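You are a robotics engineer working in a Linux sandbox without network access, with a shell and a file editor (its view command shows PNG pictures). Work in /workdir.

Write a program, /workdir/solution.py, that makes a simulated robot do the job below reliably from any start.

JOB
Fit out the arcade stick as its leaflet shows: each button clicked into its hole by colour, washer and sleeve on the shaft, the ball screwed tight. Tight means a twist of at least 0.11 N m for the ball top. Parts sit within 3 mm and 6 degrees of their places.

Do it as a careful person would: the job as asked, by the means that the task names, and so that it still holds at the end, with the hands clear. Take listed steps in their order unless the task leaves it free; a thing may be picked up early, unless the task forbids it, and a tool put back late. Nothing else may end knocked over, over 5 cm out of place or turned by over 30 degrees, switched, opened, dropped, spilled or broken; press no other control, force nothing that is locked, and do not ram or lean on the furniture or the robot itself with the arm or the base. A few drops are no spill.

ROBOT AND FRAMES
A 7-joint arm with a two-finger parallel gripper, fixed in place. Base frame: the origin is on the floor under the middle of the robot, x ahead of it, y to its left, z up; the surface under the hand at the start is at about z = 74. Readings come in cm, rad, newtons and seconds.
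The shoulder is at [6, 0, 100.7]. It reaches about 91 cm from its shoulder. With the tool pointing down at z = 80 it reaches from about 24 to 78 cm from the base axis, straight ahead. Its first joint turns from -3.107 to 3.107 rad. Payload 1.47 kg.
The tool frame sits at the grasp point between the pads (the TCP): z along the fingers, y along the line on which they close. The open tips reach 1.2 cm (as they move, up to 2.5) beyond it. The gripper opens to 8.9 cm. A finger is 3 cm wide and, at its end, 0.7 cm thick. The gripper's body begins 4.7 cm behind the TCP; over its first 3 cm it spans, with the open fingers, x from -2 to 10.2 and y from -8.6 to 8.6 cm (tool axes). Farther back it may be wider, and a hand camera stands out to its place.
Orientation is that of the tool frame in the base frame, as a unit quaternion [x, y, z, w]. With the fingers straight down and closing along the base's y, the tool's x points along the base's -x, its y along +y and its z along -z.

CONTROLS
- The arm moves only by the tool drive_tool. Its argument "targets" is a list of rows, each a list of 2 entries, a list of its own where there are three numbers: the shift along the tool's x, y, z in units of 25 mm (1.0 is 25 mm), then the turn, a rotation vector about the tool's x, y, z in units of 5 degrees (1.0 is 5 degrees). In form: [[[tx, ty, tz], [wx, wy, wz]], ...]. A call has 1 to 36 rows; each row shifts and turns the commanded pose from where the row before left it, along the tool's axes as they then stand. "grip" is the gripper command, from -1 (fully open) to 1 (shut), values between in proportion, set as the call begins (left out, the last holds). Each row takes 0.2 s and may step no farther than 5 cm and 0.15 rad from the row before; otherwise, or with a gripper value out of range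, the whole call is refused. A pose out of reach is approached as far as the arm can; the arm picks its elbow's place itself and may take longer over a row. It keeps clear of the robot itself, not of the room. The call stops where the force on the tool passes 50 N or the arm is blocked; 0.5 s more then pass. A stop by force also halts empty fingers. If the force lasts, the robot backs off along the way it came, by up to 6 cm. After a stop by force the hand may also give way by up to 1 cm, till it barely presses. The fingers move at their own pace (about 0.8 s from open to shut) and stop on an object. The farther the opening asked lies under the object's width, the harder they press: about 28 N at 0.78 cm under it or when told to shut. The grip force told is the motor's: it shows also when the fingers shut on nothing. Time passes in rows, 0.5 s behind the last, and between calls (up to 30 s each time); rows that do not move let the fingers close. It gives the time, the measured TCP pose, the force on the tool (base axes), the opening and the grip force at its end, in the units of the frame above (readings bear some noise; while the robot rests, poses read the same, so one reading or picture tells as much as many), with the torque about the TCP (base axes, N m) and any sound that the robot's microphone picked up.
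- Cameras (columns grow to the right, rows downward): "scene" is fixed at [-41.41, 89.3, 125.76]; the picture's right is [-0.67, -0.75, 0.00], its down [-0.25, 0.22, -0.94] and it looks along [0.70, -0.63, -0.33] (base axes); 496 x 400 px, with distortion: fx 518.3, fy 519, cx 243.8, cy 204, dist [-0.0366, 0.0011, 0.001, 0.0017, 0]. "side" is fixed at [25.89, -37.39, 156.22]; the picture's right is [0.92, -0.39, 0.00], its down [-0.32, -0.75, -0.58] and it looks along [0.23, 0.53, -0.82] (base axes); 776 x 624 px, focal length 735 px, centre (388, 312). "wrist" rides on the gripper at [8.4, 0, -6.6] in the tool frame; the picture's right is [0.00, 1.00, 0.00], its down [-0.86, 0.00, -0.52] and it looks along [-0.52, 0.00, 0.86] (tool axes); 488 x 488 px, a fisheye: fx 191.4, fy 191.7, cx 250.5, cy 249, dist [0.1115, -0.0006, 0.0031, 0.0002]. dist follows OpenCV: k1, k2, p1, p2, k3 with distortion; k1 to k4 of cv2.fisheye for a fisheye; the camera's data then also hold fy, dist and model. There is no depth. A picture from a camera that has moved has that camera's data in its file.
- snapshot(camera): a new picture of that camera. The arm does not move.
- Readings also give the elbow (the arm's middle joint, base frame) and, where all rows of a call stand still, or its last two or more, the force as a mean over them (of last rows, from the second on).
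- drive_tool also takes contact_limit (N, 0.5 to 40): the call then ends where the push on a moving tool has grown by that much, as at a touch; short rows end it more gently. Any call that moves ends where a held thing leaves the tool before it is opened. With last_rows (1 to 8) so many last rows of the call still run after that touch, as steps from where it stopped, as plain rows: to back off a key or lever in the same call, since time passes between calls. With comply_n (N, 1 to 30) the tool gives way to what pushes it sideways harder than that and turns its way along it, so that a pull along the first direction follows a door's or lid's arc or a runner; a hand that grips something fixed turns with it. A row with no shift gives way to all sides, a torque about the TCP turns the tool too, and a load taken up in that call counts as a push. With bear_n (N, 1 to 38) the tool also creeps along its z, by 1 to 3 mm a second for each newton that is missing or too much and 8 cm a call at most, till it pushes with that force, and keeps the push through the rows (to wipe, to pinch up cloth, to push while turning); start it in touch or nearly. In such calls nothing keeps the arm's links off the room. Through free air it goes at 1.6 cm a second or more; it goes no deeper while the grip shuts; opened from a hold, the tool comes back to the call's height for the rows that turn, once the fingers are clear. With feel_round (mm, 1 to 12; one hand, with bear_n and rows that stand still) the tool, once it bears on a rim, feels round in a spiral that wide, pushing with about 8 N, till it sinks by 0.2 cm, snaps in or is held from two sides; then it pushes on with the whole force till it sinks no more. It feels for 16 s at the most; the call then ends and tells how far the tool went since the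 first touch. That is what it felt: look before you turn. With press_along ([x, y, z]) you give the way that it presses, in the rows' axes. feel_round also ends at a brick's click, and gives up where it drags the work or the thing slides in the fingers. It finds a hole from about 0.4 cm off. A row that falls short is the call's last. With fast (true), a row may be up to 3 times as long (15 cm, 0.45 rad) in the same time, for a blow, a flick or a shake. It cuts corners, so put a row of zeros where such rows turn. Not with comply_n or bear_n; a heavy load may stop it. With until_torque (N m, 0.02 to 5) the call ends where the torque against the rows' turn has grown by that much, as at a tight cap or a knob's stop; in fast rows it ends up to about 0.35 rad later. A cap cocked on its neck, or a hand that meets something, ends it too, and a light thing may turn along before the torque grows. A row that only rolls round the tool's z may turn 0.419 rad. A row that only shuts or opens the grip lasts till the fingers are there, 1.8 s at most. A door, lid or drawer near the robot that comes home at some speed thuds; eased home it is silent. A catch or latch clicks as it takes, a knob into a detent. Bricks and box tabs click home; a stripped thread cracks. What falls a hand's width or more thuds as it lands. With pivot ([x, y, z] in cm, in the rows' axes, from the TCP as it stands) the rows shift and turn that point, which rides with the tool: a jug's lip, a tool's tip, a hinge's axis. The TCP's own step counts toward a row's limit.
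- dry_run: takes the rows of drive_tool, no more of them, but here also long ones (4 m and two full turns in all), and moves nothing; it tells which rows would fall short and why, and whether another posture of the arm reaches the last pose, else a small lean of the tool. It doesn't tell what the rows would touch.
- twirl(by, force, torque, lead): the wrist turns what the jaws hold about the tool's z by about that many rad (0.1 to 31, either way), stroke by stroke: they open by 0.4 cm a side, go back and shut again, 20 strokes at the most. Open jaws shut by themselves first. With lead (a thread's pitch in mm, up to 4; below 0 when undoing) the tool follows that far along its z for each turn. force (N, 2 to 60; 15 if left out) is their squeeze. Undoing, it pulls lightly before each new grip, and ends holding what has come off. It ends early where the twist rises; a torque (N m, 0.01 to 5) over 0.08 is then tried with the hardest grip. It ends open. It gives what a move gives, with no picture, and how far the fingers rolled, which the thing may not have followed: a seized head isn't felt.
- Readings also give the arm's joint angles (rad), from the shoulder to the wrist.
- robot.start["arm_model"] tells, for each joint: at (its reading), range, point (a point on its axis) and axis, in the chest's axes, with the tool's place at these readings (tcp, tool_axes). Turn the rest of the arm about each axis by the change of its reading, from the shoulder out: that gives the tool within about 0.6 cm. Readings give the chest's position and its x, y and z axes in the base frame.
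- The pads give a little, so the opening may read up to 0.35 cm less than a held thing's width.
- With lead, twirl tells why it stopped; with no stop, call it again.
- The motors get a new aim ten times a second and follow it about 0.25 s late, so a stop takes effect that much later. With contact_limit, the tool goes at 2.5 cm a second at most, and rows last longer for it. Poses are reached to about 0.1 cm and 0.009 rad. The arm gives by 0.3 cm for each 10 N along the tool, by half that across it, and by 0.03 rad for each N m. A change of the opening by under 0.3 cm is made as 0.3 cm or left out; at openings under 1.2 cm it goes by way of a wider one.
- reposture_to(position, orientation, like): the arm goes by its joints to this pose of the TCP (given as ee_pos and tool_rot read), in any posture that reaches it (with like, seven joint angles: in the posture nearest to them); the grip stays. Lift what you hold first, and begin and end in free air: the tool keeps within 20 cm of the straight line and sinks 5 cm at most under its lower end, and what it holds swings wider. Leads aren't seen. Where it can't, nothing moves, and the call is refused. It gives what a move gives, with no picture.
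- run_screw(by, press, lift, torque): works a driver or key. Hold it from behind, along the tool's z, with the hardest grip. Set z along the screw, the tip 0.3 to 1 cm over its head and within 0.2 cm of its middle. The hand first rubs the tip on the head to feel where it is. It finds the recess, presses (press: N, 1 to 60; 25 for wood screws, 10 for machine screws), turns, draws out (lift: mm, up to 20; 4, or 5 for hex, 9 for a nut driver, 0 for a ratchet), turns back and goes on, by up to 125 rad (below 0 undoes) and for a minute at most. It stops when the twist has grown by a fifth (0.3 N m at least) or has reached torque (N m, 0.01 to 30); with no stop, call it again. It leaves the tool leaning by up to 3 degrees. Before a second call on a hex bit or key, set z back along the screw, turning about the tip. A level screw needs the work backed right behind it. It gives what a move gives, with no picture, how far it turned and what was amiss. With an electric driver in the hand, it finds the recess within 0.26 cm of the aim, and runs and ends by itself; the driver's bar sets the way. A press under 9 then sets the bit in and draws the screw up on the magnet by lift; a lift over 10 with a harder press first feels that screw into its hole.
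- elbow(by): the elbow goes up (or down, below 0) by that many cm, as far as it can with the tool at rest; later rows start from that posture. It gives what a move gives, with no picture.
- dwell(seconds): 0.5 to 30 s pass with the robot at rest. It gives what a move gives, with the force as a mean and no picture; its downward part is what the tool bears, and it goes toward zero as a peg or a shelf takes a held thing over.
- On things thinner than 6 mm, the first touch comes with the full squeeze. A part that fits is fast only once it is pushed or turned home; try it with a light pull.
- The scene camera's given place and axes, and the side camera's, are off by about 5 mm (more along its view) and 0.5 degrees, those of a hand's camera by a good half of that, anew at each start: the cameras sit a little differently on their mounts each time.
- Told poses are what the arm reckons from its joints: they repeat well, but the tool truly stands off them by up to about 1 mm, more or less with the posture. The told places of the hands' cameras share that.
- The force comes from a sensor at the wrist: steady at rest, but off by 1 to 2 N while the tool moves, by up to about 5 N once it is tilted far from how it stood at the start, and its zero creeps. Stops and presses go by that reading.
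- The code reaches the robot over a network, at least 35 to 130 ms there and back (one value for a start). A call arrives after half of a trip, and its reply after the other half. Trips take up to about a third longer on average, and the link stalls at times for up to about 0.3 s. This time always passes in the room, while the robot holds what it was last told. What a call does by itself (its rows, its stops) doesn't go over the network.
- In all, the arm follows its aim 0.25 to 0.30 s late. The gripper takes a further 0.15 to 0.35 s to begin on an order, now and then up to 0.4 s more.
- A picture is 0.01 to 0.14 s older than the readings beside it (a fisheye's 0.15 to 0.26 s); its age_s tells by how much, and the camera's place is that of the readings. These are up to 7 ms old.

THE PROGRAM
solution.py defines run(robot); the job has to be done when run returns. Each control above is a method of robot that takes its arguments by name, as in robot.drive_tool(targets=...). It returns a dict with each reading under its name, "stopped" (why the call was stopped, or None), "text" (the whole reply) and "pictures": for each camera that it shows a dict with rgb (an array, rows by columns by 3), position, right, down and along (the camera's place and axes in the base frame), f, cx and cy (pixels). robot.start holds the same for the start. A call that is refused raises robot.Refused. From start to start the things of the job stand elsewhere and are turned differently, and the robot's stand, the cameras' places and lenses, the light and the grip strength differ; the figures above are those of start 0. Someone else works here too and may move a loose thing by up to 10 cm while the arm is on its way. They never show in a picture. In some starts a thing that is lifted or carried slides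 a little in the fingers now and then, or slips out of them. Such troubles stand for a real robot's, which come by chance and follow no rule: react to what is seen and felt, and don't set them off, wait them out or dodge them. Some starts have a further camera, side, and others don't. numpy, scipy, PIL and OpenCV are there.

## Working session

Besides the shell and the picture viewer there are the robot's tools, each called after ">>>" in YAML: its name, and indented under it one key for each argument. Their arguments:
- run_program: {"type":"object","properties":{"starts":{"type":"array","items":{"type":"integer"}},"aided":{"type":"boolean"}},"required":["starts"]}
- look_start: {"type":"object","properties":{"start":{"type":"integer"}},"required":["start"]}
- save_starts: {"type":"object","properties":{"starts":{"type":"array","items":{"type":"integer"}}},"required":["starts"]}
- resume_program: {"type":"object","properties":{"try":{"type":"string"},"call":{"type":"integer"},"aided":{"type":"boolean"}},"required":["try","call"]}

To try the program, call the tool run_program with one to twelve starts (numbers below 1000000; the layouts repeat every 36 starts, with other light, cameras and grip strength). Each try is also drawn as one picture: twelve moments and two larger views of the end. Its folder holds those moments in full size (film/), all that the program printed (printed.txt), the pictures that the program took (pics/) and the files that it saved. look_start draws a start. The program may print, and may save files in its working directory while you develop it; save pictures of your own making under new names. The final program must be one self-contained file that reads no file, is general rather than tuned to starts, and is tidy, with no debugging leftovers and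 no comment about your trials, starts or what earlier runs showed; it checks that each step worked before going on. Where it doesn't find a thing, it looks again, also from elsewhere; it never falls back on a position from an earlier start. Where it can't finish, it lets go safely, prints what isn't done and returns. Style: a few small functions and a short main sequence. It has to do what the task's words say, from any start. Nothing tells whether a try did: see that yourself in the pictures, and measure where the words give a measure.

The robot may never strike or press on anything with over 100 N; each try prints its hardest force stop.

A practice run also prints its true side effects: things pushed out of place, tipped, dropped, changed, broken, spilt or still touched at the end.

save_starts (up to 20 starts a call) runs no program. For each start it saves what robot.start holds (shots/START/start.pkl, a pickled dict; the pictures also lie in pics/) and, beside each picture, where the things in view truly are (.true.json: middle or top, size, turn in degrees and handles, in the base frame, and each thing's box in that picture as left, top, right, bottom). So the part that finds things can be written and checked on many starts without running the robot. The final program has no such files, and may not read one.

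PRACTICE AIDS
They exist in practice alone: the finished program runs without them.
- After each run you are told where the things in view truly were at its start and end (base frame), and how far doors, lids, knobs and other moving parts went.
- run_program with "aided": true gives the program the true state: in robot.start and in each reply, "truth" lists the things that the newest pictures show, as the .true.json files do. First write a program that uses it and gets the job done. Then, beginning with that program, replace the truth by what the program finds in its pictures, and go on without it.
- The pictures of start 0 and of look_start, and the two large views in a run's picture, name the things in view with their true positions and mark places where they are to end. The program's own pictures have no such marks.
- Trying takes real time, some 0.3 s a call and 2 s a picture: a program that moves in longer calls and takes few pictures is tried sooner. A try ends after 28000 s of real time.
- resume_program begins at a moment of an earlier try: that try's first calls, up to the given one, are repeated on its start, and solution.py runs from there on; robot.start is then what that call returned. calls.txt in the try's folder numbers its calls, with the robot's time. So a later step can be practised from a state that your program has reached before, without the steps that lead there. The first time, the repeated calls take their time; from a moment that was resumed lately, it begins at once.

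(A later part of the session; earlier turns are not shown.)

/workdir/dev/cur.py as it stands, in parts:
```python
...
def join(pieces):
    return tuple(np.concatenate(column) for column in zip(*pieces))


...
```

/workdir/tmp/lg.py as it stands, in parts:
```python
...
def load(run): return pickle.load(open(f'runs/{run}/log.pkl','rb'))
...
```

>>> run_program:
  starts: [108,109,111,112,117,121,126,130,131,136,141,143]

```text
start 108: the program ran to its end; ended at 763 s after 440 calls; force stops 0; side effects: none; picture: runs/036_start108/film.png
truly, at the start (base frame, cm): arcade stick case middle [51.1, 18.4, 78.7], turned -97.0 degrees; dust washer middle [49.2, 42.0, 75.3], turned -90.0 degrees; shaft sleeve middle [57.6, 42.3, 75.6], turned -102.0 degrees; red arcade button middle [50.5, -14.0, 75.8], turned -83.0 degrees; yellow arcade button middle [37.0, -8.7, 75.8], turned -83.0 degrees; green arcade button middle [44.2, -14.7, 75.8], turned -83.0 degrees; blue arcade button middle [56.1, -6.5, 75.8], turned -83.0 degrees; blue arcade button middle [37.8, -15.5, 75.8], turned -83.0 degrees; green arcade button middle [49.7, -7.2, 75.8], turned -83.0 degrees; red arcade button middle [43.4, -8.0, 75.8], turned -83.0 degrees; yellow arcade button middle [56.9, -13.2, 75.8], turned -83.0 degrees; small white button middle [36.4, 42.0, 75.8], turned -90.0 degrees; ball top middle [42.6, 42.0, 76.0], turned -90.0 degrees; button tray middle [46.9, -11.0, 74.5], turned -83.0 degrees; battery cell middle [56.3, -29.4, 74.9], turned -90.0 degrees; battery cell middle [60.3, -29.4, 74.9], turned -90.0 degrees
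truly, at the end (base frame, cm): arcade stick case middle [51.1, 18.4, 78.7], turned -97.0 degrees; dust washer middle [51.9, 27.7, 79.9], turned -103.0 degrees; shaft sleeve middle [51.8, 27.6, 81.2], turned -177.0 degrees; red arcade button middle [48.7, 11.9, 79.3], turned -50.0 degrees; yellow arcade button middle [47.7, 8.2, 79.3], turned -56.0 degrees; green arcade button middle [49.2, 15.7, 79.3], turned -39.0 degrees; blue arcade button middle [51.6, 7.7, 79.3], turned -66.0 degrees; blue arcade button middle [48.2, 19.6, 79.3], turned -32.0 degrees; green arcade button middle [52.7, 11.4, 79.3], turned -63.0 degrees; red arcade button middle [52.2, 19.1, 79.3], turned -52.0 degrees; yellow arcade button middle [53.1, 15.2, 79.3], turned -50.0 degrees; small white button middle [58.5, 19.4, 79.3], turned -122.0 degrees; ball top middle [51.8, 27.6, 84.1], turned -109.0 degrees; lever tray middle [46.0, 42.0, 74.6], turned -90.0 degrees; leaflet middle [74.7, 10.8, 87.3], turned -89.0 degrees; duster middle [70.5, 45.8, 76.1], its own corners [[67.3, 42.1, 74.1], [74.0, 36.9, 74.1], [65.4, 40.6, 74.1], [77.3, 49.4, 74.1]], 18% lying open
The arcade stick is fitted out.

start 109: the program ran to its end; ended at 735 s after 424 calls; force stops 0; side effects: none; picture: runs/036_start109/film.png
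truly, at the start (base frame, cm): arcade stick case middle [48.5, 8.8, 78.7], turned 93.0 degrees; dust washer middle [49.2, 32.0, 75.3], turned -90.0 degrees; shaft sleeve middle [57.3, 34.3, 75.6], turned 96.0 degrees; red arcade button middle [49.9, -23.8, 75.8], turned -92.0 degrees; yellow arcade button middle [37.3, -16.6, 75.8], turned -92.0 degrees; green arcade button middle [43.5, -23.6, 75.8], turned -92.0 degrees; blue arcade button middle [56.5, -17.1, 75.8], turned -92.0 degrees; blue arcade button middle [37.1, -23.4, 75.8], turned -92.0 degrees; green arcade button middle [50.1, -17.0, 75.8], turned -92.0 degrees; red arcade button middle [43.7, -16.8, 75.8], turned -92.0 degrees; yellow arcade button middle [56.3, -23.9, 75.8], turned -92.0 degrees; small white button middle [36.4, 32.0, 75.8], turned -90.0 degrees; ball top middle [42.6, 32.0, 76.0], turned -90.0 degrees; lever tray middle [46.0, 32.0, 74.6], turned -90.0 degrees; duster middle [70.5, 35.8, 76.1], its own corners [[67.3, 32.1, 74.1], [74.0, 26.9, 74.1], [65.4, 30.6, 74.1], [77.3, 39.4, 74.1]], 18% lying open
truly, at the end (base frame, cm): arcade stick case middle [48.5, 8.8, 78.7], turned 93.0 degrees; dust washer middle [49.5, -0.4, 79.9], turned -126.0 degrees; shaft sleeve middle [49.5, -0.4, 81.2], turned 68.0 degrees; red arcade button middle [49.7, 15.6, 79.3], turned -41.0 degrees; yellow arcade button middle [50.1, 19.5, 79.3], turned -42.0 degrees; green arcade button middle [50.0, 11.8, 79.3], turned -42.0 degrees; blue arcade button middle [46.1, 19.2, 79.3], turned -50.0 degrees; blue arcade button middle [51.6, 8.1, 79.3], turned -45.0 degrees; green arcade button middle [45.7, 15.4, 79.3], turned -53.0 degrees; red arcade button middle [47.6, 7.9, 79.3], turned -57.0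 degrees; yellow arcade button middle [46.0, 11.6, 79.3], turned -49.0 degrees; small white button middle [41.5, 6.6, 79.3], turned -130.0 degrees; ball top middle [49.5, -0.4, 84.1], turned -133.0 degrees; button tray middle [46.8, -20.3, 74.5], turned -92.0 degrees; leaflet middle [75.0, -7.8, 87.3], turned -84.0 degrees; lever tray middle [46.0, 32.0, 74.6], turned -90.0 degrees
The arcade stick is fitted out.

start 111: the program ran to its end; ended at 766 s after 450 calls; force stops 0; side effects: none; picture: runs/036_start111/film.png
truly, at the start (base frame, cm): arcade stick case middle [46.4, 23.7, 78.7], turned -91.0 degrees; dust washer middle [44.2, 47.0, 75.3], turned -90.0 degrees; shaft sleeve middle [50.2, 47.0, 75.6], turned -90.0 degrees; red arcade button middle [44.1, -8.1, 75.8], turned -93.0 degrees; yellow arcade button middle [31.7, -0.7, 75.8], turned -93.0 degrees; green arcade button middle [37.7, -7.8, 75.8], turned -93.0 degrees; blue arcade button middle [50.8, -1.6, 75.8], turned -93.0 degrees; blue arcade button middle [31.3, -7.5, 75.8], turned -93.0 degrees; green arcade button middle [44.4, -1.3, 75.8], turned -93.0 degrees; red arcade button middle [38.1, -1.0, 75.8], turned -93.0 degrees; yellow arcade button middle [50.5, -8.4, 75.8], turned -93.0 degrees; small white button middle [31.4, 47.0, 75.8], turned -90.0 degrees; ball top middle [37.6, 47.0, 76.0], turned -90.0 degrees; lever tray middle [41.0, 47.0, 74.6], turned -90.0 degrees
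truly, at the end (base frame, cm): arcade stick case middle [46.4, 23.7, 78.7], turned -91.0 degrees; dust washer middle [46.2, 32.9, 79.9], turned -102.0 degrees; shaft sleeve middle [46.2, 32.9, 81.2], turned -119.0 degrees; red arcade button middle [47.4, 24.5, 79.3], turned -44.0 degrees; yellow arcade button middle [44.0, 13.2, 79.3], turned -72.0 degrees; green arcade button middle [44.7, 20.7, 79.3], turned -52.0 degrees; blue arcade button middle [48.0, 13.1, 79.3], turned -76.0 degrees; blue arcade button middle [43.4, 24.6, 79.3], turned -50.0 degrees; green arcade button middle [48.7, 16.8, 79.3], turned -73.0 degrees; red arcade button middle [44.7, 16.9, 79.3], turned -65.0 degrees; yellow arcade button middle [48.7, 20.6, 79.3], turned -50.0 degrees; small white button middle [53.7, 25.3, 79.3], turned -127.0 degrees; ball top middle [46.2, 32.9, 84.1], turned 132.0 degrees; lever tray middle [41.0, 47.0, 74.6], turned -90.0 degrees; duster middle [65.5, 50.8, 76.1], its own corners [[62.3, 47.1, 74.1], [69.0, 41.8, 74.1], [60.4, 45.6, 74.1], [72.3, 54.4, 74.1]], 18% lying open; leaflet middle [73.7, 12.6, 87.3], turned -79.0 degrees
Trying again: the blue button is not there at a closer look.
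The arcade stick is fitted out.

start 112: the program ran to its end; ended at 854 s after 476 calls; force stops 0; side effects: none; picture: runs/036_start112/film.png
truly, at the start (base frame, cm): arcade stick case middle [24.9, 50.1, 78.7], turned -52.0 degrees; dust washer middle [8.6, 68.0, 75.3], turned -45.0 degrees; shaft sleeve middle [10.8, 80.7, 74.6], turned -165.0 degrees; red arcade button middle [49.3, 29.6, 75.8], turned -39.0 degrees; yellow arcade button middle [35.9, 24.0, 75.8], turned -39.0 degrees; green arcade button middle [45.2, 24.6, 75.8], turned -39.0 degrees; blue arcade button middle [48.1, 38.8, 75.8], turned -39.0 degrees; blue arcade button middle [41.2, 19.7, 75.8], turned -39.0 degrees; green arcade button middle [44.0, 33.9, 75.8], turned -39.0 degrees; red arcade button middle [40.0, 28.9, 75.8], turned -39.0 degrees; yellow arcade button middle [53.3, 34.5, 75.8], turned -39.0 degrees; small white button middle [-0.4, 59.0, 75.8], turned -45.0 degrees; ball top middle [4.0, 63.4, 76.0], turned -45.0 degrees; button tray middle [44.6, 29.3, 74.5], turned -39.0 degrees; battery cell middle [64.1, 22.6, 74.9], turned -45.0 degrees; battery cell middle [67.0, 25.4, 74.9], turned -45.0 degrees
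truly, at the end (base frame, cm): arcade stick case middle [24.8, 50.0, 78.7], turned -53.0 degrees; dust washer middle [19.0, 57.2, 79.9], turned -55.0 degrees; shaft sleeve middle [18.9, 57.1, 81.2], turned -130.0 degrees; red arcade button middle [27.7, 43.7, 79.3], turned -9.0 degrees; yellow arcade button middle [28.6, 49.1, 79.3], turned -14.0 degrees; green arcade button middle [30.9, 46.1, 79.3], turned -6.0 degrees; blue arcade button middle [22.0, 48.9, 79.3], turned -12.0 degrees; blue arcade button middle [32.7, 42.7, 79.3], turned -7.0 degrees; green arcade button middle [25.4, 46.7, 79.3], turned -17.0 degrees; red arcade button middle [25.2, 51.3, 79.3], turned -11.0 degrees; yellow arcade button middle [29.5, 40.3, 79.3], turned -15.0 degrees; small white button middle [29.5, 55.8, 79.3], turned -73.0 degrees; ball top middle [19.0, 57.1, 84.1], turned 179.0 degrees; lever tray middle [6.4, 65.8, 74.6], turned -45.0 degrees; duster middle [21.1, 85.7, 76.1], its own corners [[21.4, 80.9, 74.1], [29.8, 81.9, 74.1], [21.1, 78.5, 74.1], [23.3, 93.1, 74.1]], 18% lying open; leaflet middle [55.1, 57.9, 87.3], turned -38.0 degrees
Trying again: the red button is not there at a closer look.
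The arcade stick is fitted out.

start 117: the program ran to its end; ended at 881 s after 621 calls; force stops 0; side effects: none; picture: runs/036_start117/film.png
truly, at the start (base frame, cm): arcade stick case middle [43.8, 10.9, 78.7], turned -86.0 degrees; dust washer middle [44.2, 37.0, 75.3], turned -90.0 degrees; shaft sleeve middle [52.5, 36.8, 75.6], turned -111.0 degrees; red arcade button middle [43.9, -18.6, 75.8], turned -86.0 degrees; yellow arcade button middle [30.6, -12.7, 75.8], turned -86.0 degrees; green arcade button middle [37.5, -19.0, 75.8], turned -86.0 degrees; blue arcade button middle [49.8, -11.4, 75.8], turned -86.0 degrees; blue arcade button middle [31.1, -19.5, 75.8], turned -86.0 degrees; green arcade button middle [43.4, -11.8, 75.8], turned -86.0 degrees; red arcade button middle [37.0, -12.2, 75.8], turned -86.0 degrees; yellow arcade button middle [50.3, -18.1, 75.8], turned -86.0 degrees; small white button middle [31.4, 37.0, 75.8], turned -90.0 degrees; ball top middle [37.6, 37.0, 76.0], turned -90.0 degrees; button tray middle [40.4, -15.4, 74.5], turned -86.0 degrees; leaflet middle [69.4, -3.5, 87.3], turned -91.0 degrees
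truly, at the end (base frame, cm): arcade stick case middle [43.8, 10.9, 78.7], turned -86.0 degrees; dust washer middle [42.8, 20.0, 79.9], turned -106.0 degrees; shaft sleeve middle [47.9, 33.1, 75.0], turned -56.0 degrees; red arcade button middle [44.8, 11.7, 79.3], turned -42.0 degrees; yellow arcade button middle [42.3, 0.1, 79.3], turned -56.0 degrees; green arcade button middle [42.4, 7.8, 79.3], turned -45.0 degrees; blue arcade button middle [46.3, 0.4, 79.3], turned -68.0 degrees; blue arcade button middle [40.8, 11.5, 79.3], turned -30.0 degrees; green arcade button middle [46.6, 4.2, 79.3], turned -61.0 degrees; red arcade button middle [42.7, 4.0, 79.3], turned -58.0 degrees; yellow arcade button middle [46.4, 8.0, 79.3], turned -51.0 degrees; small white button middle [50.9, 13.1, 79.3], turned -132.0 degrees; ball top middle [37.6, 37.0, 76.0], turned -90.0 degrees; button tray middle [40.4, -15.4, 74.5], turned -86.0 degrees; leaflet middle [76.5, -5.8, 87.3], turned -103.0 degrees; lever tray middle [41.0, 37.0, 74.6], turned -90.0 degrees
Trying again: the shaft sleeve was missed.
Trying again: something is in the way to the shaft sleeve.
Trying again: the way is blocked.
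Trying again: the shaft sleeve is not where it was.
Trying again: the shaft sleeve is not there at a closer look.
Trying again: the shaft sleeve was missed.
Trying again: the way is blocked.
Trying again: the shaft sleeve is not where it was.
Stopped: something is in the way to the shaft sleeve. Not fitted: shaft sleeve, ball top.

start 121: the program ran to its end; ended at 933 s after 555 calls; force stops 0; side effects: none; picture: runs/036_start121/film.png
truly, at the start (base frame, cm): arcade stick case middle [33.7, 52.1, 78.7], turned -52.0 degrees; dust washer middle [15.7, 68.0, 75.3], turned -45.0 degrees; shaft sleeve middle [19.5, 76.2, 75.6], turned 29.0 degrees; red arcade button middle [54.7, 28.1, 75.8], turned -45.0 degrees; yellow arcade button middle [40.8, 24.0, 75.8], turned -45.0 degrees; green arcade button middle [50.2, 23.7, 75.8], turned -45.0 degrees; blue arcade button middle [54.5, 37.5, 75.8], turned -45.0 degrees; blue arcade button middle [45.6, 19.2, 75.8], turned -45.0 degrees; green arcade button middle [50.0, 33.0, 75.8], turned -45.0 degrees; red arcade button middle [45.4, 28.5, 75.8], turned -45.0 degrees; yellow arcade button middle [59.3, 32.6, 75.8], turned -45.0 degrees; small white button middle [6.6, 59.0, 75.8], turned -45.0 degrees; ball top middle [11.0, 63.4, 76.0], turned -45.0 degrees; button tray middle [50.1, 28.3, 74.5], turned -45.0 degrees
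truly, at the end (base frame, cm): arcade stick case middle [33.7, 52.1, 78.7], turned -52.0 degrees; dust washer middle [27.7, 59.1, 79.9], turned -57.0 degrees; shaft sleeve middle [27.7, 59.1, 81.2], turned 51.0 degrees; red arcade button middle [36.6, 45.7, 79.3], turned 8.0 degrees; yellow arcade button middle [38.5, 42.4, 79.3], turned -24.0 degrees; green arcade button middle [34.3, 48.7, 79.3], turned -13.0 degrees; blue arcade button middle [41.6, 44.8, 79.3], turned -34.0 degrees; blue arcade button middle [30.8, 50.8, 79.3], turned -4.0 degrees; green arcade button middle [39.8, 48.2, 79.3], turned -31.0 degrees; red arcade button middle [34.0, 53.3, 79.3], turned -24.0 degrees; yellow arcade button middle [37.4, 51.2, 79.3], turned -17.0 degrees; small white button middle [38.2, 57.9, 79.3], turned -69.0 degrees; ball top middle [27.7, 59.1, 84.1], turned -69.0 degrees; lever tray middle [13.4, 65.8, 74.6], turned -45.0 degrees; leaflet middle [57.3, 69.6, 87.3], turned -55.0 degrees; duster middle [28.1, 85.7, 76.1], its own corners [[28.5, 80.9, 74.1], [36.9, 81.9, 74.1], [28.2, 78.5, 74.1], [30.4, 93.1, 74.1]], 18% lying open
Trying again: the red button is not there at a closer look.
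Trying again: the white button is not there at a closer look.
Trying again: the part slipped out.
The arcade stick is fitted out.

start 126: the program ran to its end; ended at 918 s after 514 calls; force stops 0; side effects: none; picture: runs/036_start126/film.png
truly, at the start (base frame, cm): arcade stick case middle [33.9, 58.5, 78.7], turned -50.0 degrees; dust washer middle [15.7, 75.1, 75.3], turned -45.0 degrees; shaft sleeve middle [24.5, 78.3, 75.6], turned 59.0 degrees; red arcade button middle [56.0, 37.4, 75.8], turned -42.0 degrees; yellow arcade button middle [42.4, 32.5, 75.8], turned -42.0 degrees; green arcade button middle [51.7, 32.6, 75.8], turned -42.0 degrees; blue arcade button middle [55.3, 46.7, 75.8], turned -42.0 degrees; blue arcade button middle [47.4, 27.9, 75.8], turned -42.0 degrees; green arcade button middle [51.0, 42.0, 75.8], turned -42.0 degrees; red arcade button middle [46.7, 37.2, 75.8], turned -42.0 degrees; yellow arcade button middle [60.3, 42.1, 75.8], turned -42.0 degrees; small white button middle [6.6, 66.0, 75.8], turned -45.0 degrees; ball top middle [11.0, 70.4, 76.0], turned -45.0 degrees; button tray middle [51.4, 37.3, 74.5], turned -42.0 degrees
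truly, at the end (base frame, cm): arcade stick case middle [33.9, 58.5, 78.7], turned -50.0 degrees; dust washer middle [27.7, 65.3, 79.9], turned -60.0 degrees; shaft sleeve middle [27.7, 65.3, 81.2], turned -21.0 degrees; red arcade button middle [37.0, 52.2, 79.3], turned -23.0 degrees; yellow arcade button middle [39.0, 48.9, 79.3], turned -22.0 degrees; green arcade button middle [34.6, 55.1, 79.3], turned -24.0 degrees; blue arcade button middle [42.1, 51.5, 79.3], turned -31.0 degrees; blue arcade button middle [31.1, 57.2, 79.3], turned 8.0 degrees; green arcade button middle [40.1, 54.8, 79.3], turned -28.0 degrees; red arcade button middle [34.2, 59.7, 79.3], turned -20.0 degrees; yellow arcade button middle [37.7, 57.7, 79.3], turned -16.0 degrees; small white button middle [38.3, 64.5, 79.3], turned -126.0 degrees; ball top middle [27.7, 65.3, 84.1], turned 137.0 degrees; lever tray middle [13.4, 72.8, 74.6], turned -45.0 degrees; leaflet middle [55.0, 73.6, 87.3], turned -43.0 degrees; duster middle [28.1, 92.8, 76.1], its own corners [[28.5, 88.0, 74.1], [36.9, 89.0, 74.1], [28.2, 85.6, 74.1], [30.4, 100.2, 74.1]], 18% lying open
Trying again: the green button was missed.
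Trying again: something is in the way to the green button.
Trying again: the white button is out of reach.
The arcade stick is fitted out.

start 130: the program ran to its end; ended at 1032 s after 602 calls; force stops 0; side effects: none; picture: runs/036_start130/film.png
truly, at the start (base frame, cm): arcade stick case middle [49.4, 28.4, 78.7], turned 97.0 degrees; dust washer middle [49.2, 52.0, 75.3], turned -90.0 degrees; shaft sleeve middle [56.1, 56.2, 75.6], turned 82.0 degrees; red arcade button middle [50.1, -3.2, 75.8], turned -87.0 degrees; yellow arcade button middle [36.9, 2.9, 75.8], turned -87.0 degrees; green arcade button middle [43.7, -3.5, 75.8], turned -87.0 degrees; blue arcade button middle [56.1, 3.9, 75.8], turned -87.0 degrees; blue arcade button middle [37.3, -3.9, 75.8], turned -87.0 degrees; green arcade button middle [49.7, 3.6, 75.8], turned -87.0 degrees; red arcade button middle [43.3, 3.3, 75.8], turned -87.0 degrees; yellow arcade button middle [56.5, -2.9, 75.8], turned -87.0 degrees; small white button middle [36.4, 52.0, 75.8], turned -90.0 degrees; ball top middle [42.6, 52.0, 76.0], turned -90.0 degrees
truly, at the end (base frame, cm): arcade stick case middle [49.3, 28.4, 78.7], turned 97.0 degrees; dust washer middle [50.9, 19.3, 79.9], turned -117.0 degrees; shaft sleeve middle [50.8, 19.3, 81.2], turned 80.0 degrees; red arcade button middle [48.4, 27.5, 79.3], turned -52.0 degrees; yellow arcade button middle [46.6, 31.1, 79.3], turned -120.0 degrees; green arcade button middle [50.6, 31.6, 79.3], turned -49.0 degrees; blue arcade button middle [46.2, 38.7, 79.3], turned -46.0 degrees; blue arcade button middle [52.4, 28.0, 79.3], turned -50.0 degrees; green arcade button middle [46.1, 34.9, 79.3], turned -50.0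 degrees; red arcade button middle [50.1, 35.4, 79.3], turned -58.0 degrees; yellow arcade button middle [50.2, 39.2, 79.3], turned -45.0 degrees; small white button middle [42.4, 25.7, 79.3], turned -112.0 degrees; ball top middle [50.9, 19.3, 84.1], turned -90.0 degrees; leaflet middle [76.0, 15.9, 87.3], turned -83.0 degrees; button tray middle [46.7, 0.0, 74.5], turned -87.0 degrees; lever tray middle [46.0, 52.0, 74.6], turned -90.0 degrees
Trying again: the yellow button is not there at a closer look.
Trying again: the part slipped out.
Trying again: the yellow button was missed.
Trying again: the yellow button was missed.
The arcade stick is fitted out.

start 131: the program ran to its end; ended at 875 s after 512 calls; force stops 0; side effects: none; picture: runs/036_start131/film.png
truly, at the start (base frame, cm): arcade stick case middle [43.8, 17.9, 78.7], turned -103.0 degrees; dust washer middle [44.2, 42.0, 75.3], turned -90.0 degrees; shaft sleeve middle [48.1, 46.1, 75.6], turned 109.0 degrees; red arcade button middle [45.1, -13.4, 75.8], turned -83.0 degrees; yellow arcade button middle [31.5, -8.2, 75.8], turned -83.0 degrees; green arcade button middle [38.7, -14.2, 75.8], turned -83.0 degrees; blue arcade button middle [50.6, -5.9, 75.8], turned -83.0 degrees; blue arcade button middle [32.4, -15.0, 75.8], turned -83.0 degrees; green arcade button middle [44.2, -6.7, 75.8], turned -83.0 degrees; red arcade button middle [37.9, -7.5, 75.8], turned -83.0 degrees; yellow arcade button middle [51.4, -12.6, 75.8], turned -83.0 degrees; small white button middle [31.4, 42.0, 75.8], turned -90.0 degrees; ball top middle [37.6, 42.0, 76.0], turned -90.0 degrees; button tray middle [41.5, -10.4, 74.5], turned -83.0 degrees
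truly, at the end (base frame, cm): arcade stick case middle [43.8, 17.9, 78.7], turned -103.0 degrees; dust washer middle [45.4, 27.0, 79.9], turned -103.0 degrees; shaft sleeve middle [45.4, 26.9, 81.2], turned 51.0 degrees; red arcade button middle [40.7, 11.6, 79.3], turned -43.0 degrees; yellow arcade button middle [45.5, 14.4, 79.3], turned -43.0 degrees; green arcade button middle [41.6, 15.3, 79.3], turned -20.0 degrees; blue arcade button middle [41.0, 19.3, 79.3], turned -47.0 degrees; blue arcade button middle [43.2, 7.1, 79.3], turned -43.0 degrees; green arcade button middle [44.6, 10.7, 79.3], turned -59.0 degrees; red arcade button middle [44.9, 18.4, 79.3], turned -43.0 degrees; yellow arcade button middle [39.3, 8.0, 79.3], turned -53.0 degrees; small white button middle [51.2, 18.1, 79.3], turned -127.0 degrees; ball top middle [45.4, 27.0, 84.1], turned -77.0 degrees; lever tray middle [41.0, 42.0, 74.6], turned -90.0 degrees; leaflet middle [72.9, 9.5, 87.3], turned -84.0 degrees; duster middle [65.5, 45.8, 76.1], its own corners [[62.3, 42.1, 74.1], [69.0, 36.8, 74.1], [60.4, 40.6, 74.1], [72.3, 49.4, 74.1]], 18% lying open
Trying again: the green button is not there at a closer look.
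Trying again: the red button is not there at a closer look.
Trying again: the way is blocked.
The arcade stick is fitted out.

start 136: the program ran to its end; ended at 729 s after 424 calls; force stops 0; side effects: none; picture: runs/036_start136/film.png
truly, at the start (base frame, cm): arcade stick case middle [37.5, 57.4, 78.7], turned -46.0 degrees; dust washer middle [19.2, 71.6, 75.3], turned -45.0 degrees; shaft sleeve middle [25.7, 74.7, 75.6], turned 121.0 degrees; red arcade button middle [56.9, 33.4, 75.8], turned -51.0 degrees; yellow arcade button middle [42.7, 30.6, 75.8], turned -51.0 degrees; green arcade button middle [51.9, 29.3, 75.8], turned -51.0 degrees; blue arcade button middle [57.6, 42.7, 75.8], turned -51.0 degrees; blue arcade button middle [46.9, 25.3, 75.8], turned -51.0 degrees; green arcade button middle [52.6, 38.7, 75.8], turned -51.0 degrees; red arcade button middle [47.6, 34.6, 75.8], turned -51.0 degrees; yellow arcade button middle [61.8, 37.4, 75.8], turned -51.0 degrees; small white button middle [10.2, 62.5, 75.8], turned -45.0 degrees; ball top middle [14.6, 66.9, 76.0], turned -45.0 degrees; lever tray middle [17.0, 69.3, 74.6], turned -45.0 degrees
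truly, at the end (base frame, cm): arcade stick case middle [37.5, 57.4, 78.7], turned -46.0 degrees; dust washer middle [30.8, 63.7, 79.9], turned -55.0 degrees; shaft sleeve middle [30.8, 63.7, 81.2], turned 158.0 degrees; red arcade button middle [37.6, 58.7, 79.3], turned -24.0 degrees; yellow arcade button middle [43.3, 48.3, 79.3], turned -37.0 degrees; green arcade button middle [38.4, 54.1, 79.3], turned -26.0 degrees; blue arcade button middle [46.2, 51.1, 79.3], turned -36.0 degrees; blue arcade button middle [34.8, 55.9, 79.3], turned -22.0 degrees; green arcade button middle [43.9, 54.2, 79.3], turned -33.0 degrees; red arcade button middle [41.1, 51.4, 79.3], turned -32.0 degrees; yellow arcade button middle [41.3, 56.9, 79.3], turned -27.0 degrees; small white button middle [41.4, 63.7, 79.3], turned -19.0 degrees; ball top middle [30.8, 63.7, 84.1], turned -61.0 degrees; lever tray middle [17.0, 69.3, 74.6], turned -45.0 degrees; duster middle [31.7, 89.3, 76.1], its own corners [[32.0, 84.4, 74.1], [40.4, 85.4, 74.1], [31.7, 82.1, 74.1], [33.9, 96.6, 74.1]], 18% lying open; leaflet middle [67.0, 63.2, 87.3], turned -40.0 degrees
The arcade stick is fitted out.

start 141: the program ran to its end; ended at 819 s after 456 calls; force stops 0; side effects: none; picture: runs/036_start141/film.png
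truly, at the start (base frame, cm): arcade stick case middle [27.4, 60.6, 78.7], turned -49.0 degrees; dust washer middle [8.6, 75.1, 75.3], turned -45.0 degrees; shaft sleeve middle [15.3, 80.8, 75.6], turned -109.0 degrees; red arcade button middle [46.3, 36.9, 75.8], turned -51.0 degrees; yellow arcade button middle [32.0, 34.2, 75.8], turned -51.0 degrees; green arcade button middle [41.3, 32.9, 75.8], turned -51.0 degrees; blue arcade button middle [47.0, 46.2, 75.8], turned -51.0 degrees; blue arcade button middle [36.3, 28.9, 75.8], turned -51.0 degrees; green arcade button middle [42.0, 42.2, 75.8], turned -51.0 degrees; red arcade button middle [37.0, 38.2, 75.8], turned -51.0 degrees; yellow arcade button middle [51.3, 40.9, 75.8], turned -51.0 degrees; small white button middle [-0.4, 66.0, 75.8], turned -45.0 degrees; ball top middle [4.0, 70.4, 76.0], turned -45.0 degrees
truly, at the end (base frame, cm): arcade stick case middle [27.3, 60.5, 78.7], turned -49.0 degrees; dust washer middle [20.9, 67.2, 79.9], turned -55.0 degrees; shaft sleeve middle [21.0, 67.2, 81.2], turned 179.0 degrees; red arcade button middle [27.5, 61.8, 79.3], turned -22.0 degrees; yellow arcade button middle [32.6, 51.0, 79.3], turned -41.0 degrees; green arcade button middle [28.1, 57.2, 79.3], turned -25.0 degrees; blue arcade button middle [35.6, 53.7, 79.3], turned -42.0 degrees; blue arcade button middle [24.5, 59.1, 79.3], turned -22.0 degrees; green arcade button middle [33.6, 56.9, 79.3], turned -39.0 degrees; red arcade button middle [30.5, 54.3, 79.3], turned -36.0 degrees; yellow arcade button middle [31.1, 59.8, 79.3], turned -26.0 degrees; small white button middle [31.6, 66.6, 79.3], turned -102.0 degrees; ball top middle [21.0, 67.2, 84.1], turned 148.0 degrees;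 lever tray middle [6.4, 72.8, 74.6], turned -45.0 degrees; duster middle [21.1, 92.8, 76.1], its own corners [[21.4, 88.0, 74.1], [29.8, 89.0, 74.1], [21.1, 85.6, 74.1], [23.3, 100.2, 74.1]], 18% lying open; leaflet middle [51.9, 75.8, 87.3], turned -42.0 degrees
Trying again: the red button is not there at a closer look.
The arcade stick is fitted out.

start 143: the program ran to its end; ended at 909 s after 592 calls; force stops 0; side effects: none; picture: runs/036_start143/film.png
truly, at the start (base frame, cm): arcade stick case middle [24.1, 57.0, 78.7], turned -46.0 degrees; dust washer middle [5.1, 71.6, 75.3], turned -45.0 degrees; shaft sleeve middle [14.4, 74.7, 75.6], turned -90.0 degrees; red arcade button middle [44.4, 32.5, 75.8], turned -42.0 degrees; yellow arcade button middle [30.8, 27.5, 75.8], turned -42.0 degrees; green arcade button middle [40.1, 27.7, 75.8], turned -42.0 degrees; blue arcade button middle [43.5, 41.8, 75.8], turned -42.0 degrees; blue arcade button middle [35.9, 23.0, 75.8], turned -42.0 degrees; green arcade button middle [39.3, 37.0, 75.8], turned -42.0 degrees; red arcade button middle [35.0, 32.3, 75.8], turned -42.0 degrees; yellow arcade button middle [48.6, 37.3, 75.8], turned -42.0 degrees; small white button middle [-4.0, 62.5, 75.8], turned -45.0 degrees; ball top middle [0.4, 66.9, 76.0], turned -45.0 degrees; lever tray middle [2.8, 69.3, 74.6], turned -45.0 degrees
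truly, at the end (base frame, cm): arcade stick case middle [24.1, 57.0, 78.7], turned -46.0 degrees; dust washer middle [5.1, 71.6, 75.3], turned -45.0 degrees; shaft sleeve middle [14.4, 74.7, 75.6], turned -90.0 degrees; red arcade button middle [24.3, 58.2, 79.3], turned -8.0 degrees; yellow arcade button middle [27.9, 56.5, 79.3], turned -17.0 degrees; green arcade button middle [25.0, 53.7, 79.3], turned -13.0 degrees; blue arcade button middle [32.8, 50.6, 79.3], turned -25.0 degrees; blue arcade button middle [21.4, 55.5, 79.3], turned -5.0 degrees; green arcade button middle [30.5, 53.7, 79.3], turned -21.0 degrees; red arcade button middle [27.7, 51.0, 79.3], turned -19.0 degrees; yellow arcade button middle [29.9, 47.8, 79.3], turned -18.0 degrees; small white button middle [20.2, 59.2, 81.1], turned 59.0 degrees; ball top middle [0.4, 66.9, 76.0], turned -45.0 degrees; lever tray middle [2.8, 69.3, 74.6], turned -45.0 degrees; leaflet middle [48.8, 67.5, 87.3], turned -37.0 degrees; duster middle [17.5, 89.3, 76.1], its own corners [[17.9, 84.4, 74.1], [26.3, 85.4, 74.1], [17.6, 82.1, 74.1], [19.8, 96.6, 74.1]], 18% lying open
Trying again: the white button was lost.
Trying again: something is in the way to the white button.
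Trying again: something is in the way to the white button.
Trying again: the white button was missed.
Trying again: the white button is not there at a closer look.
Trying again: something is in the way to the white button.
Trying again: the white button is not there at a closer look.
Trying again: the white button is not there at a closer look.
Stopped: the white button was missed. Not fitted: white button, dust washer, shaft sleeve, ball top.
```

```bash
cd /workdir && cat > tmp/mont.py <<'E'
import sys,glob,os,cv2,numpy as np
run,n0,n1,size=sys.argv[1],int(sys.argv[2]),int(sys.argv[3]),int(sys.argv[4]); cols=1400//size
only=[int(x) for x in sys.argv[5:]]
ims=[]
for f in sorted(glob.glob(f'runs/{run}/pics/*_wrist.png')):
    n=int(os.path.basename(f)[:3])
    if n0<=n<=n1 and (not only or n in only):
        im=cv2.resize(cv2.imread(f)[20:400,54:434],(size,size),interpolation=cv2.INTER_AREA)
        cv2.putText(im,f'{n}',(2,11),0,.4,(255,255,255),1); ims.append(im)
ims+=[0*ims[0]]*(-len(ims)%cols)
cv2.imwrite('tmp/o.png',np.vstack([np.hstack(ims[i:i+cols]) for i in range(0,len(ims),cols)]))
E
python3 tmp/mont.py 036_start117 415 700 125; cat dev/e8.py; cat dev/e7.py
```

```text
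LEAFLET_BUTTONS = []

# experiment: drop every part once on the way
_rng = np.random.default_rng()
_dropped = set()
_look_down = look_down
def look_down(arm, case, point, yaw, tilt=0.0):
    key = len(case.parts), arm.held and arm.held.kind.name
    if arm.held and key not in _dropped and arm.held.kind in DROP:
        _dropped.add(key)
        level = safe_level(arm, case, camera_over(point, 0, yaw, 0.0), arm.tilt); w = arm.held.kind.shape.width
        goal = camera_over(point, level, yaw, 0.0); f = _rng.uniform(0.0, 1.0)
        arm.move(np.r_[arm.p[:2], level]); a = arm.p.copy()
        arm.move(a + f * (goal - a))
        arm.move(arm.p + 7 * unit(goal - a), step=2, grip=1 - 2 * (w + 0.5) / 8.9)
        arm.grip(w - 1); _note('DROPPED', key, a + f * (goal - a))
    return _look_down(arm, case, point, yaw, tilt)
DROP = KINDS
```

View /workdir/tmp/o.png

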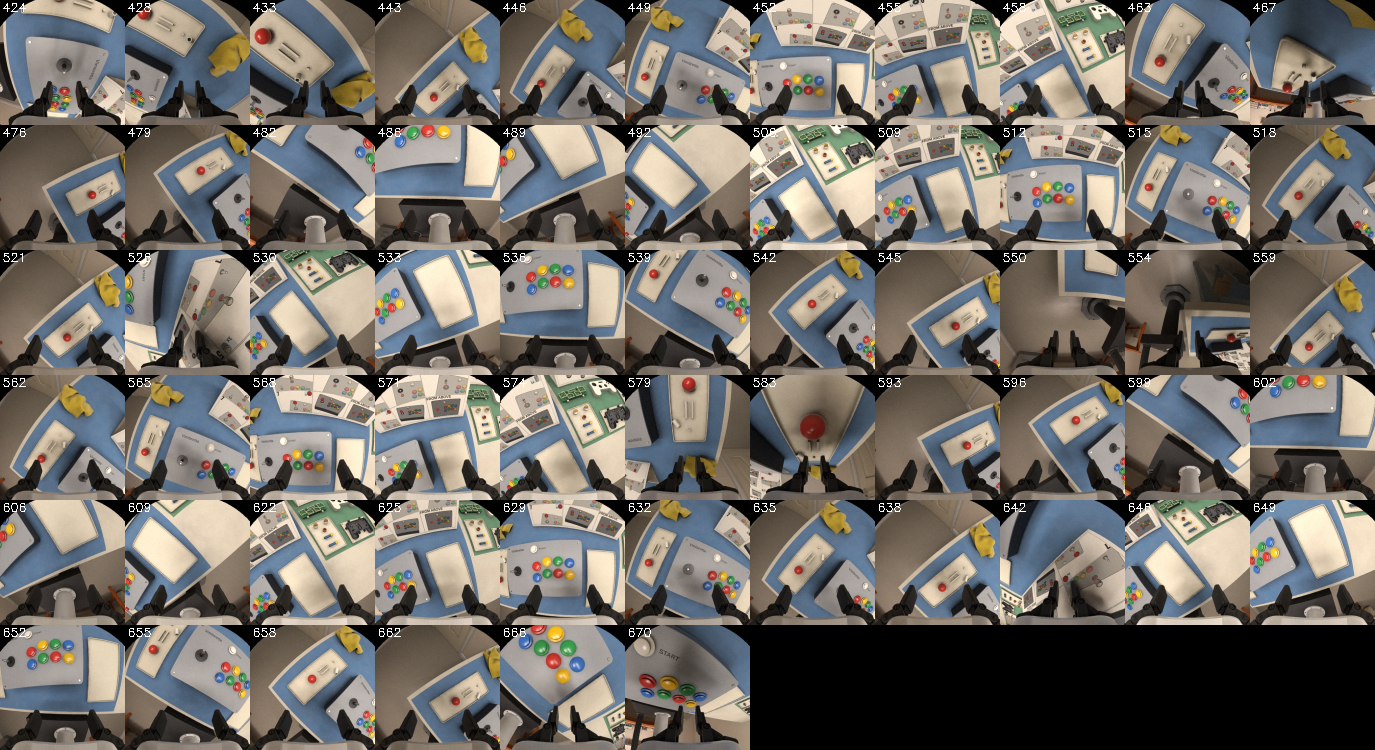

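```bash
cd /workdir && python3 tmp/mont.py 036_start117 415 700 350 428 433 463 467 526 579 583 642; python3 - <<'E'
import json
for n in (428,433,463,467,526,550,579,583,642,666): 
    d=json.load(open(f'/workdir/runs/036_start117/pics/{n:03d}_wrist.json')); print(n,d['position'],d['along'])
E
```

```text
428 [52.33, 36.94, 94.04] [0.2865, -0.4267, -0.8578]
433 [46.45, 43.13, 88.71] [0.3537, -0.3796, -0.8549]
463 [48.32, 33.02, 94.34] [-0.4224, -0.3018, -0.8547]
467 [59.47, 41.3, 82.4] [-0.6977, -0.5092, -0.5039]
526 [61.94, 9.33, 94.62] [0.1637, -0.4942, -0.8538]
550 [22.35, 48.07, 94.45] [-0.5167, 0.0034, -0.8561]
579 [45.33, 36.93, 94.5] [0.5119, -0.0023, -0.859]
583 [31.83, 37.08, 82.38] [0.8642, 0.0011, -0.5031]
642 [65.88, 9.74, 94.44] [0.3072, -0.4136, -0.857]
666 [44.11, 2.16, 94.43] [-0.3071, -0.4165, -0.8556]
```

View /workdir/tmp/o.png

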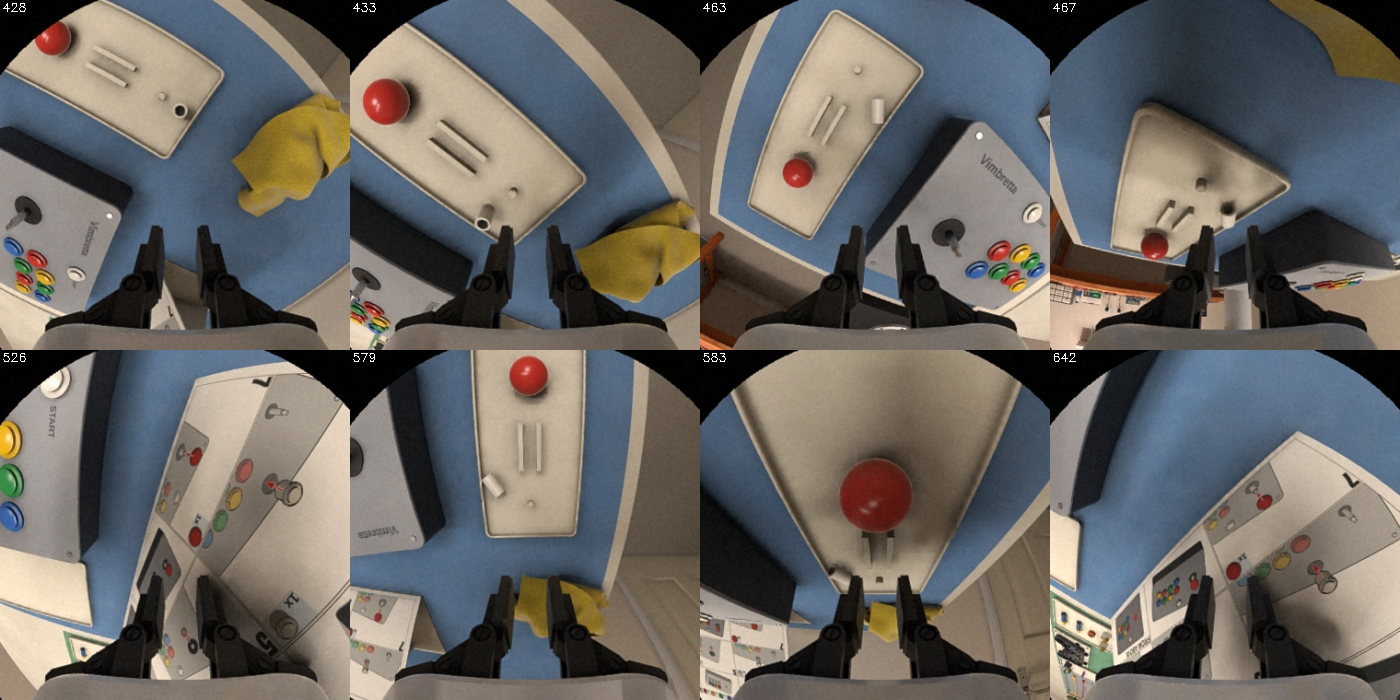

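```bash
cd /workdir && python3 - <<'E'
import json,glob,os
out=[]
for f in sorted(glob.glob('/workdir/runs/036_start143/pics/*_wrist.json')):
    n=int(os.path.basename(f)[:3]); d=json.load(open(f))
    if n>330 and d['position'][2]<96: out.append(n); print(n,d['position'],end='; ')
os.system('python3 tmp/mont.py 036_start143 0 999 200 '+' '.join(map(str,out)))
E
```

```text
343 [-3.86, 62.52, 94.04]; 347 [4.9, 63.23, 88.85]; 353 [4.72, 63.27, 85.47]; 359 [27.36, 58.93, 95.39]; 384 [20.21, 59.12, 94.21]; 387 [26.49, 54.47, 94.37]; 417 [20.36, 59.11, 94.38]; 420 [26.47, 54.51, 94.39]; 451 [20.4, 59.17, 94.48]; 454 [26.77, 54.4, 94.27]; 520 [22.09, 66.53, 93.65]; 555 [19.96, 59.74, 95.48]; 632 [19.72, 59.6, 94.25]; 636 [30.34, 52.13, 87.8]; 
```

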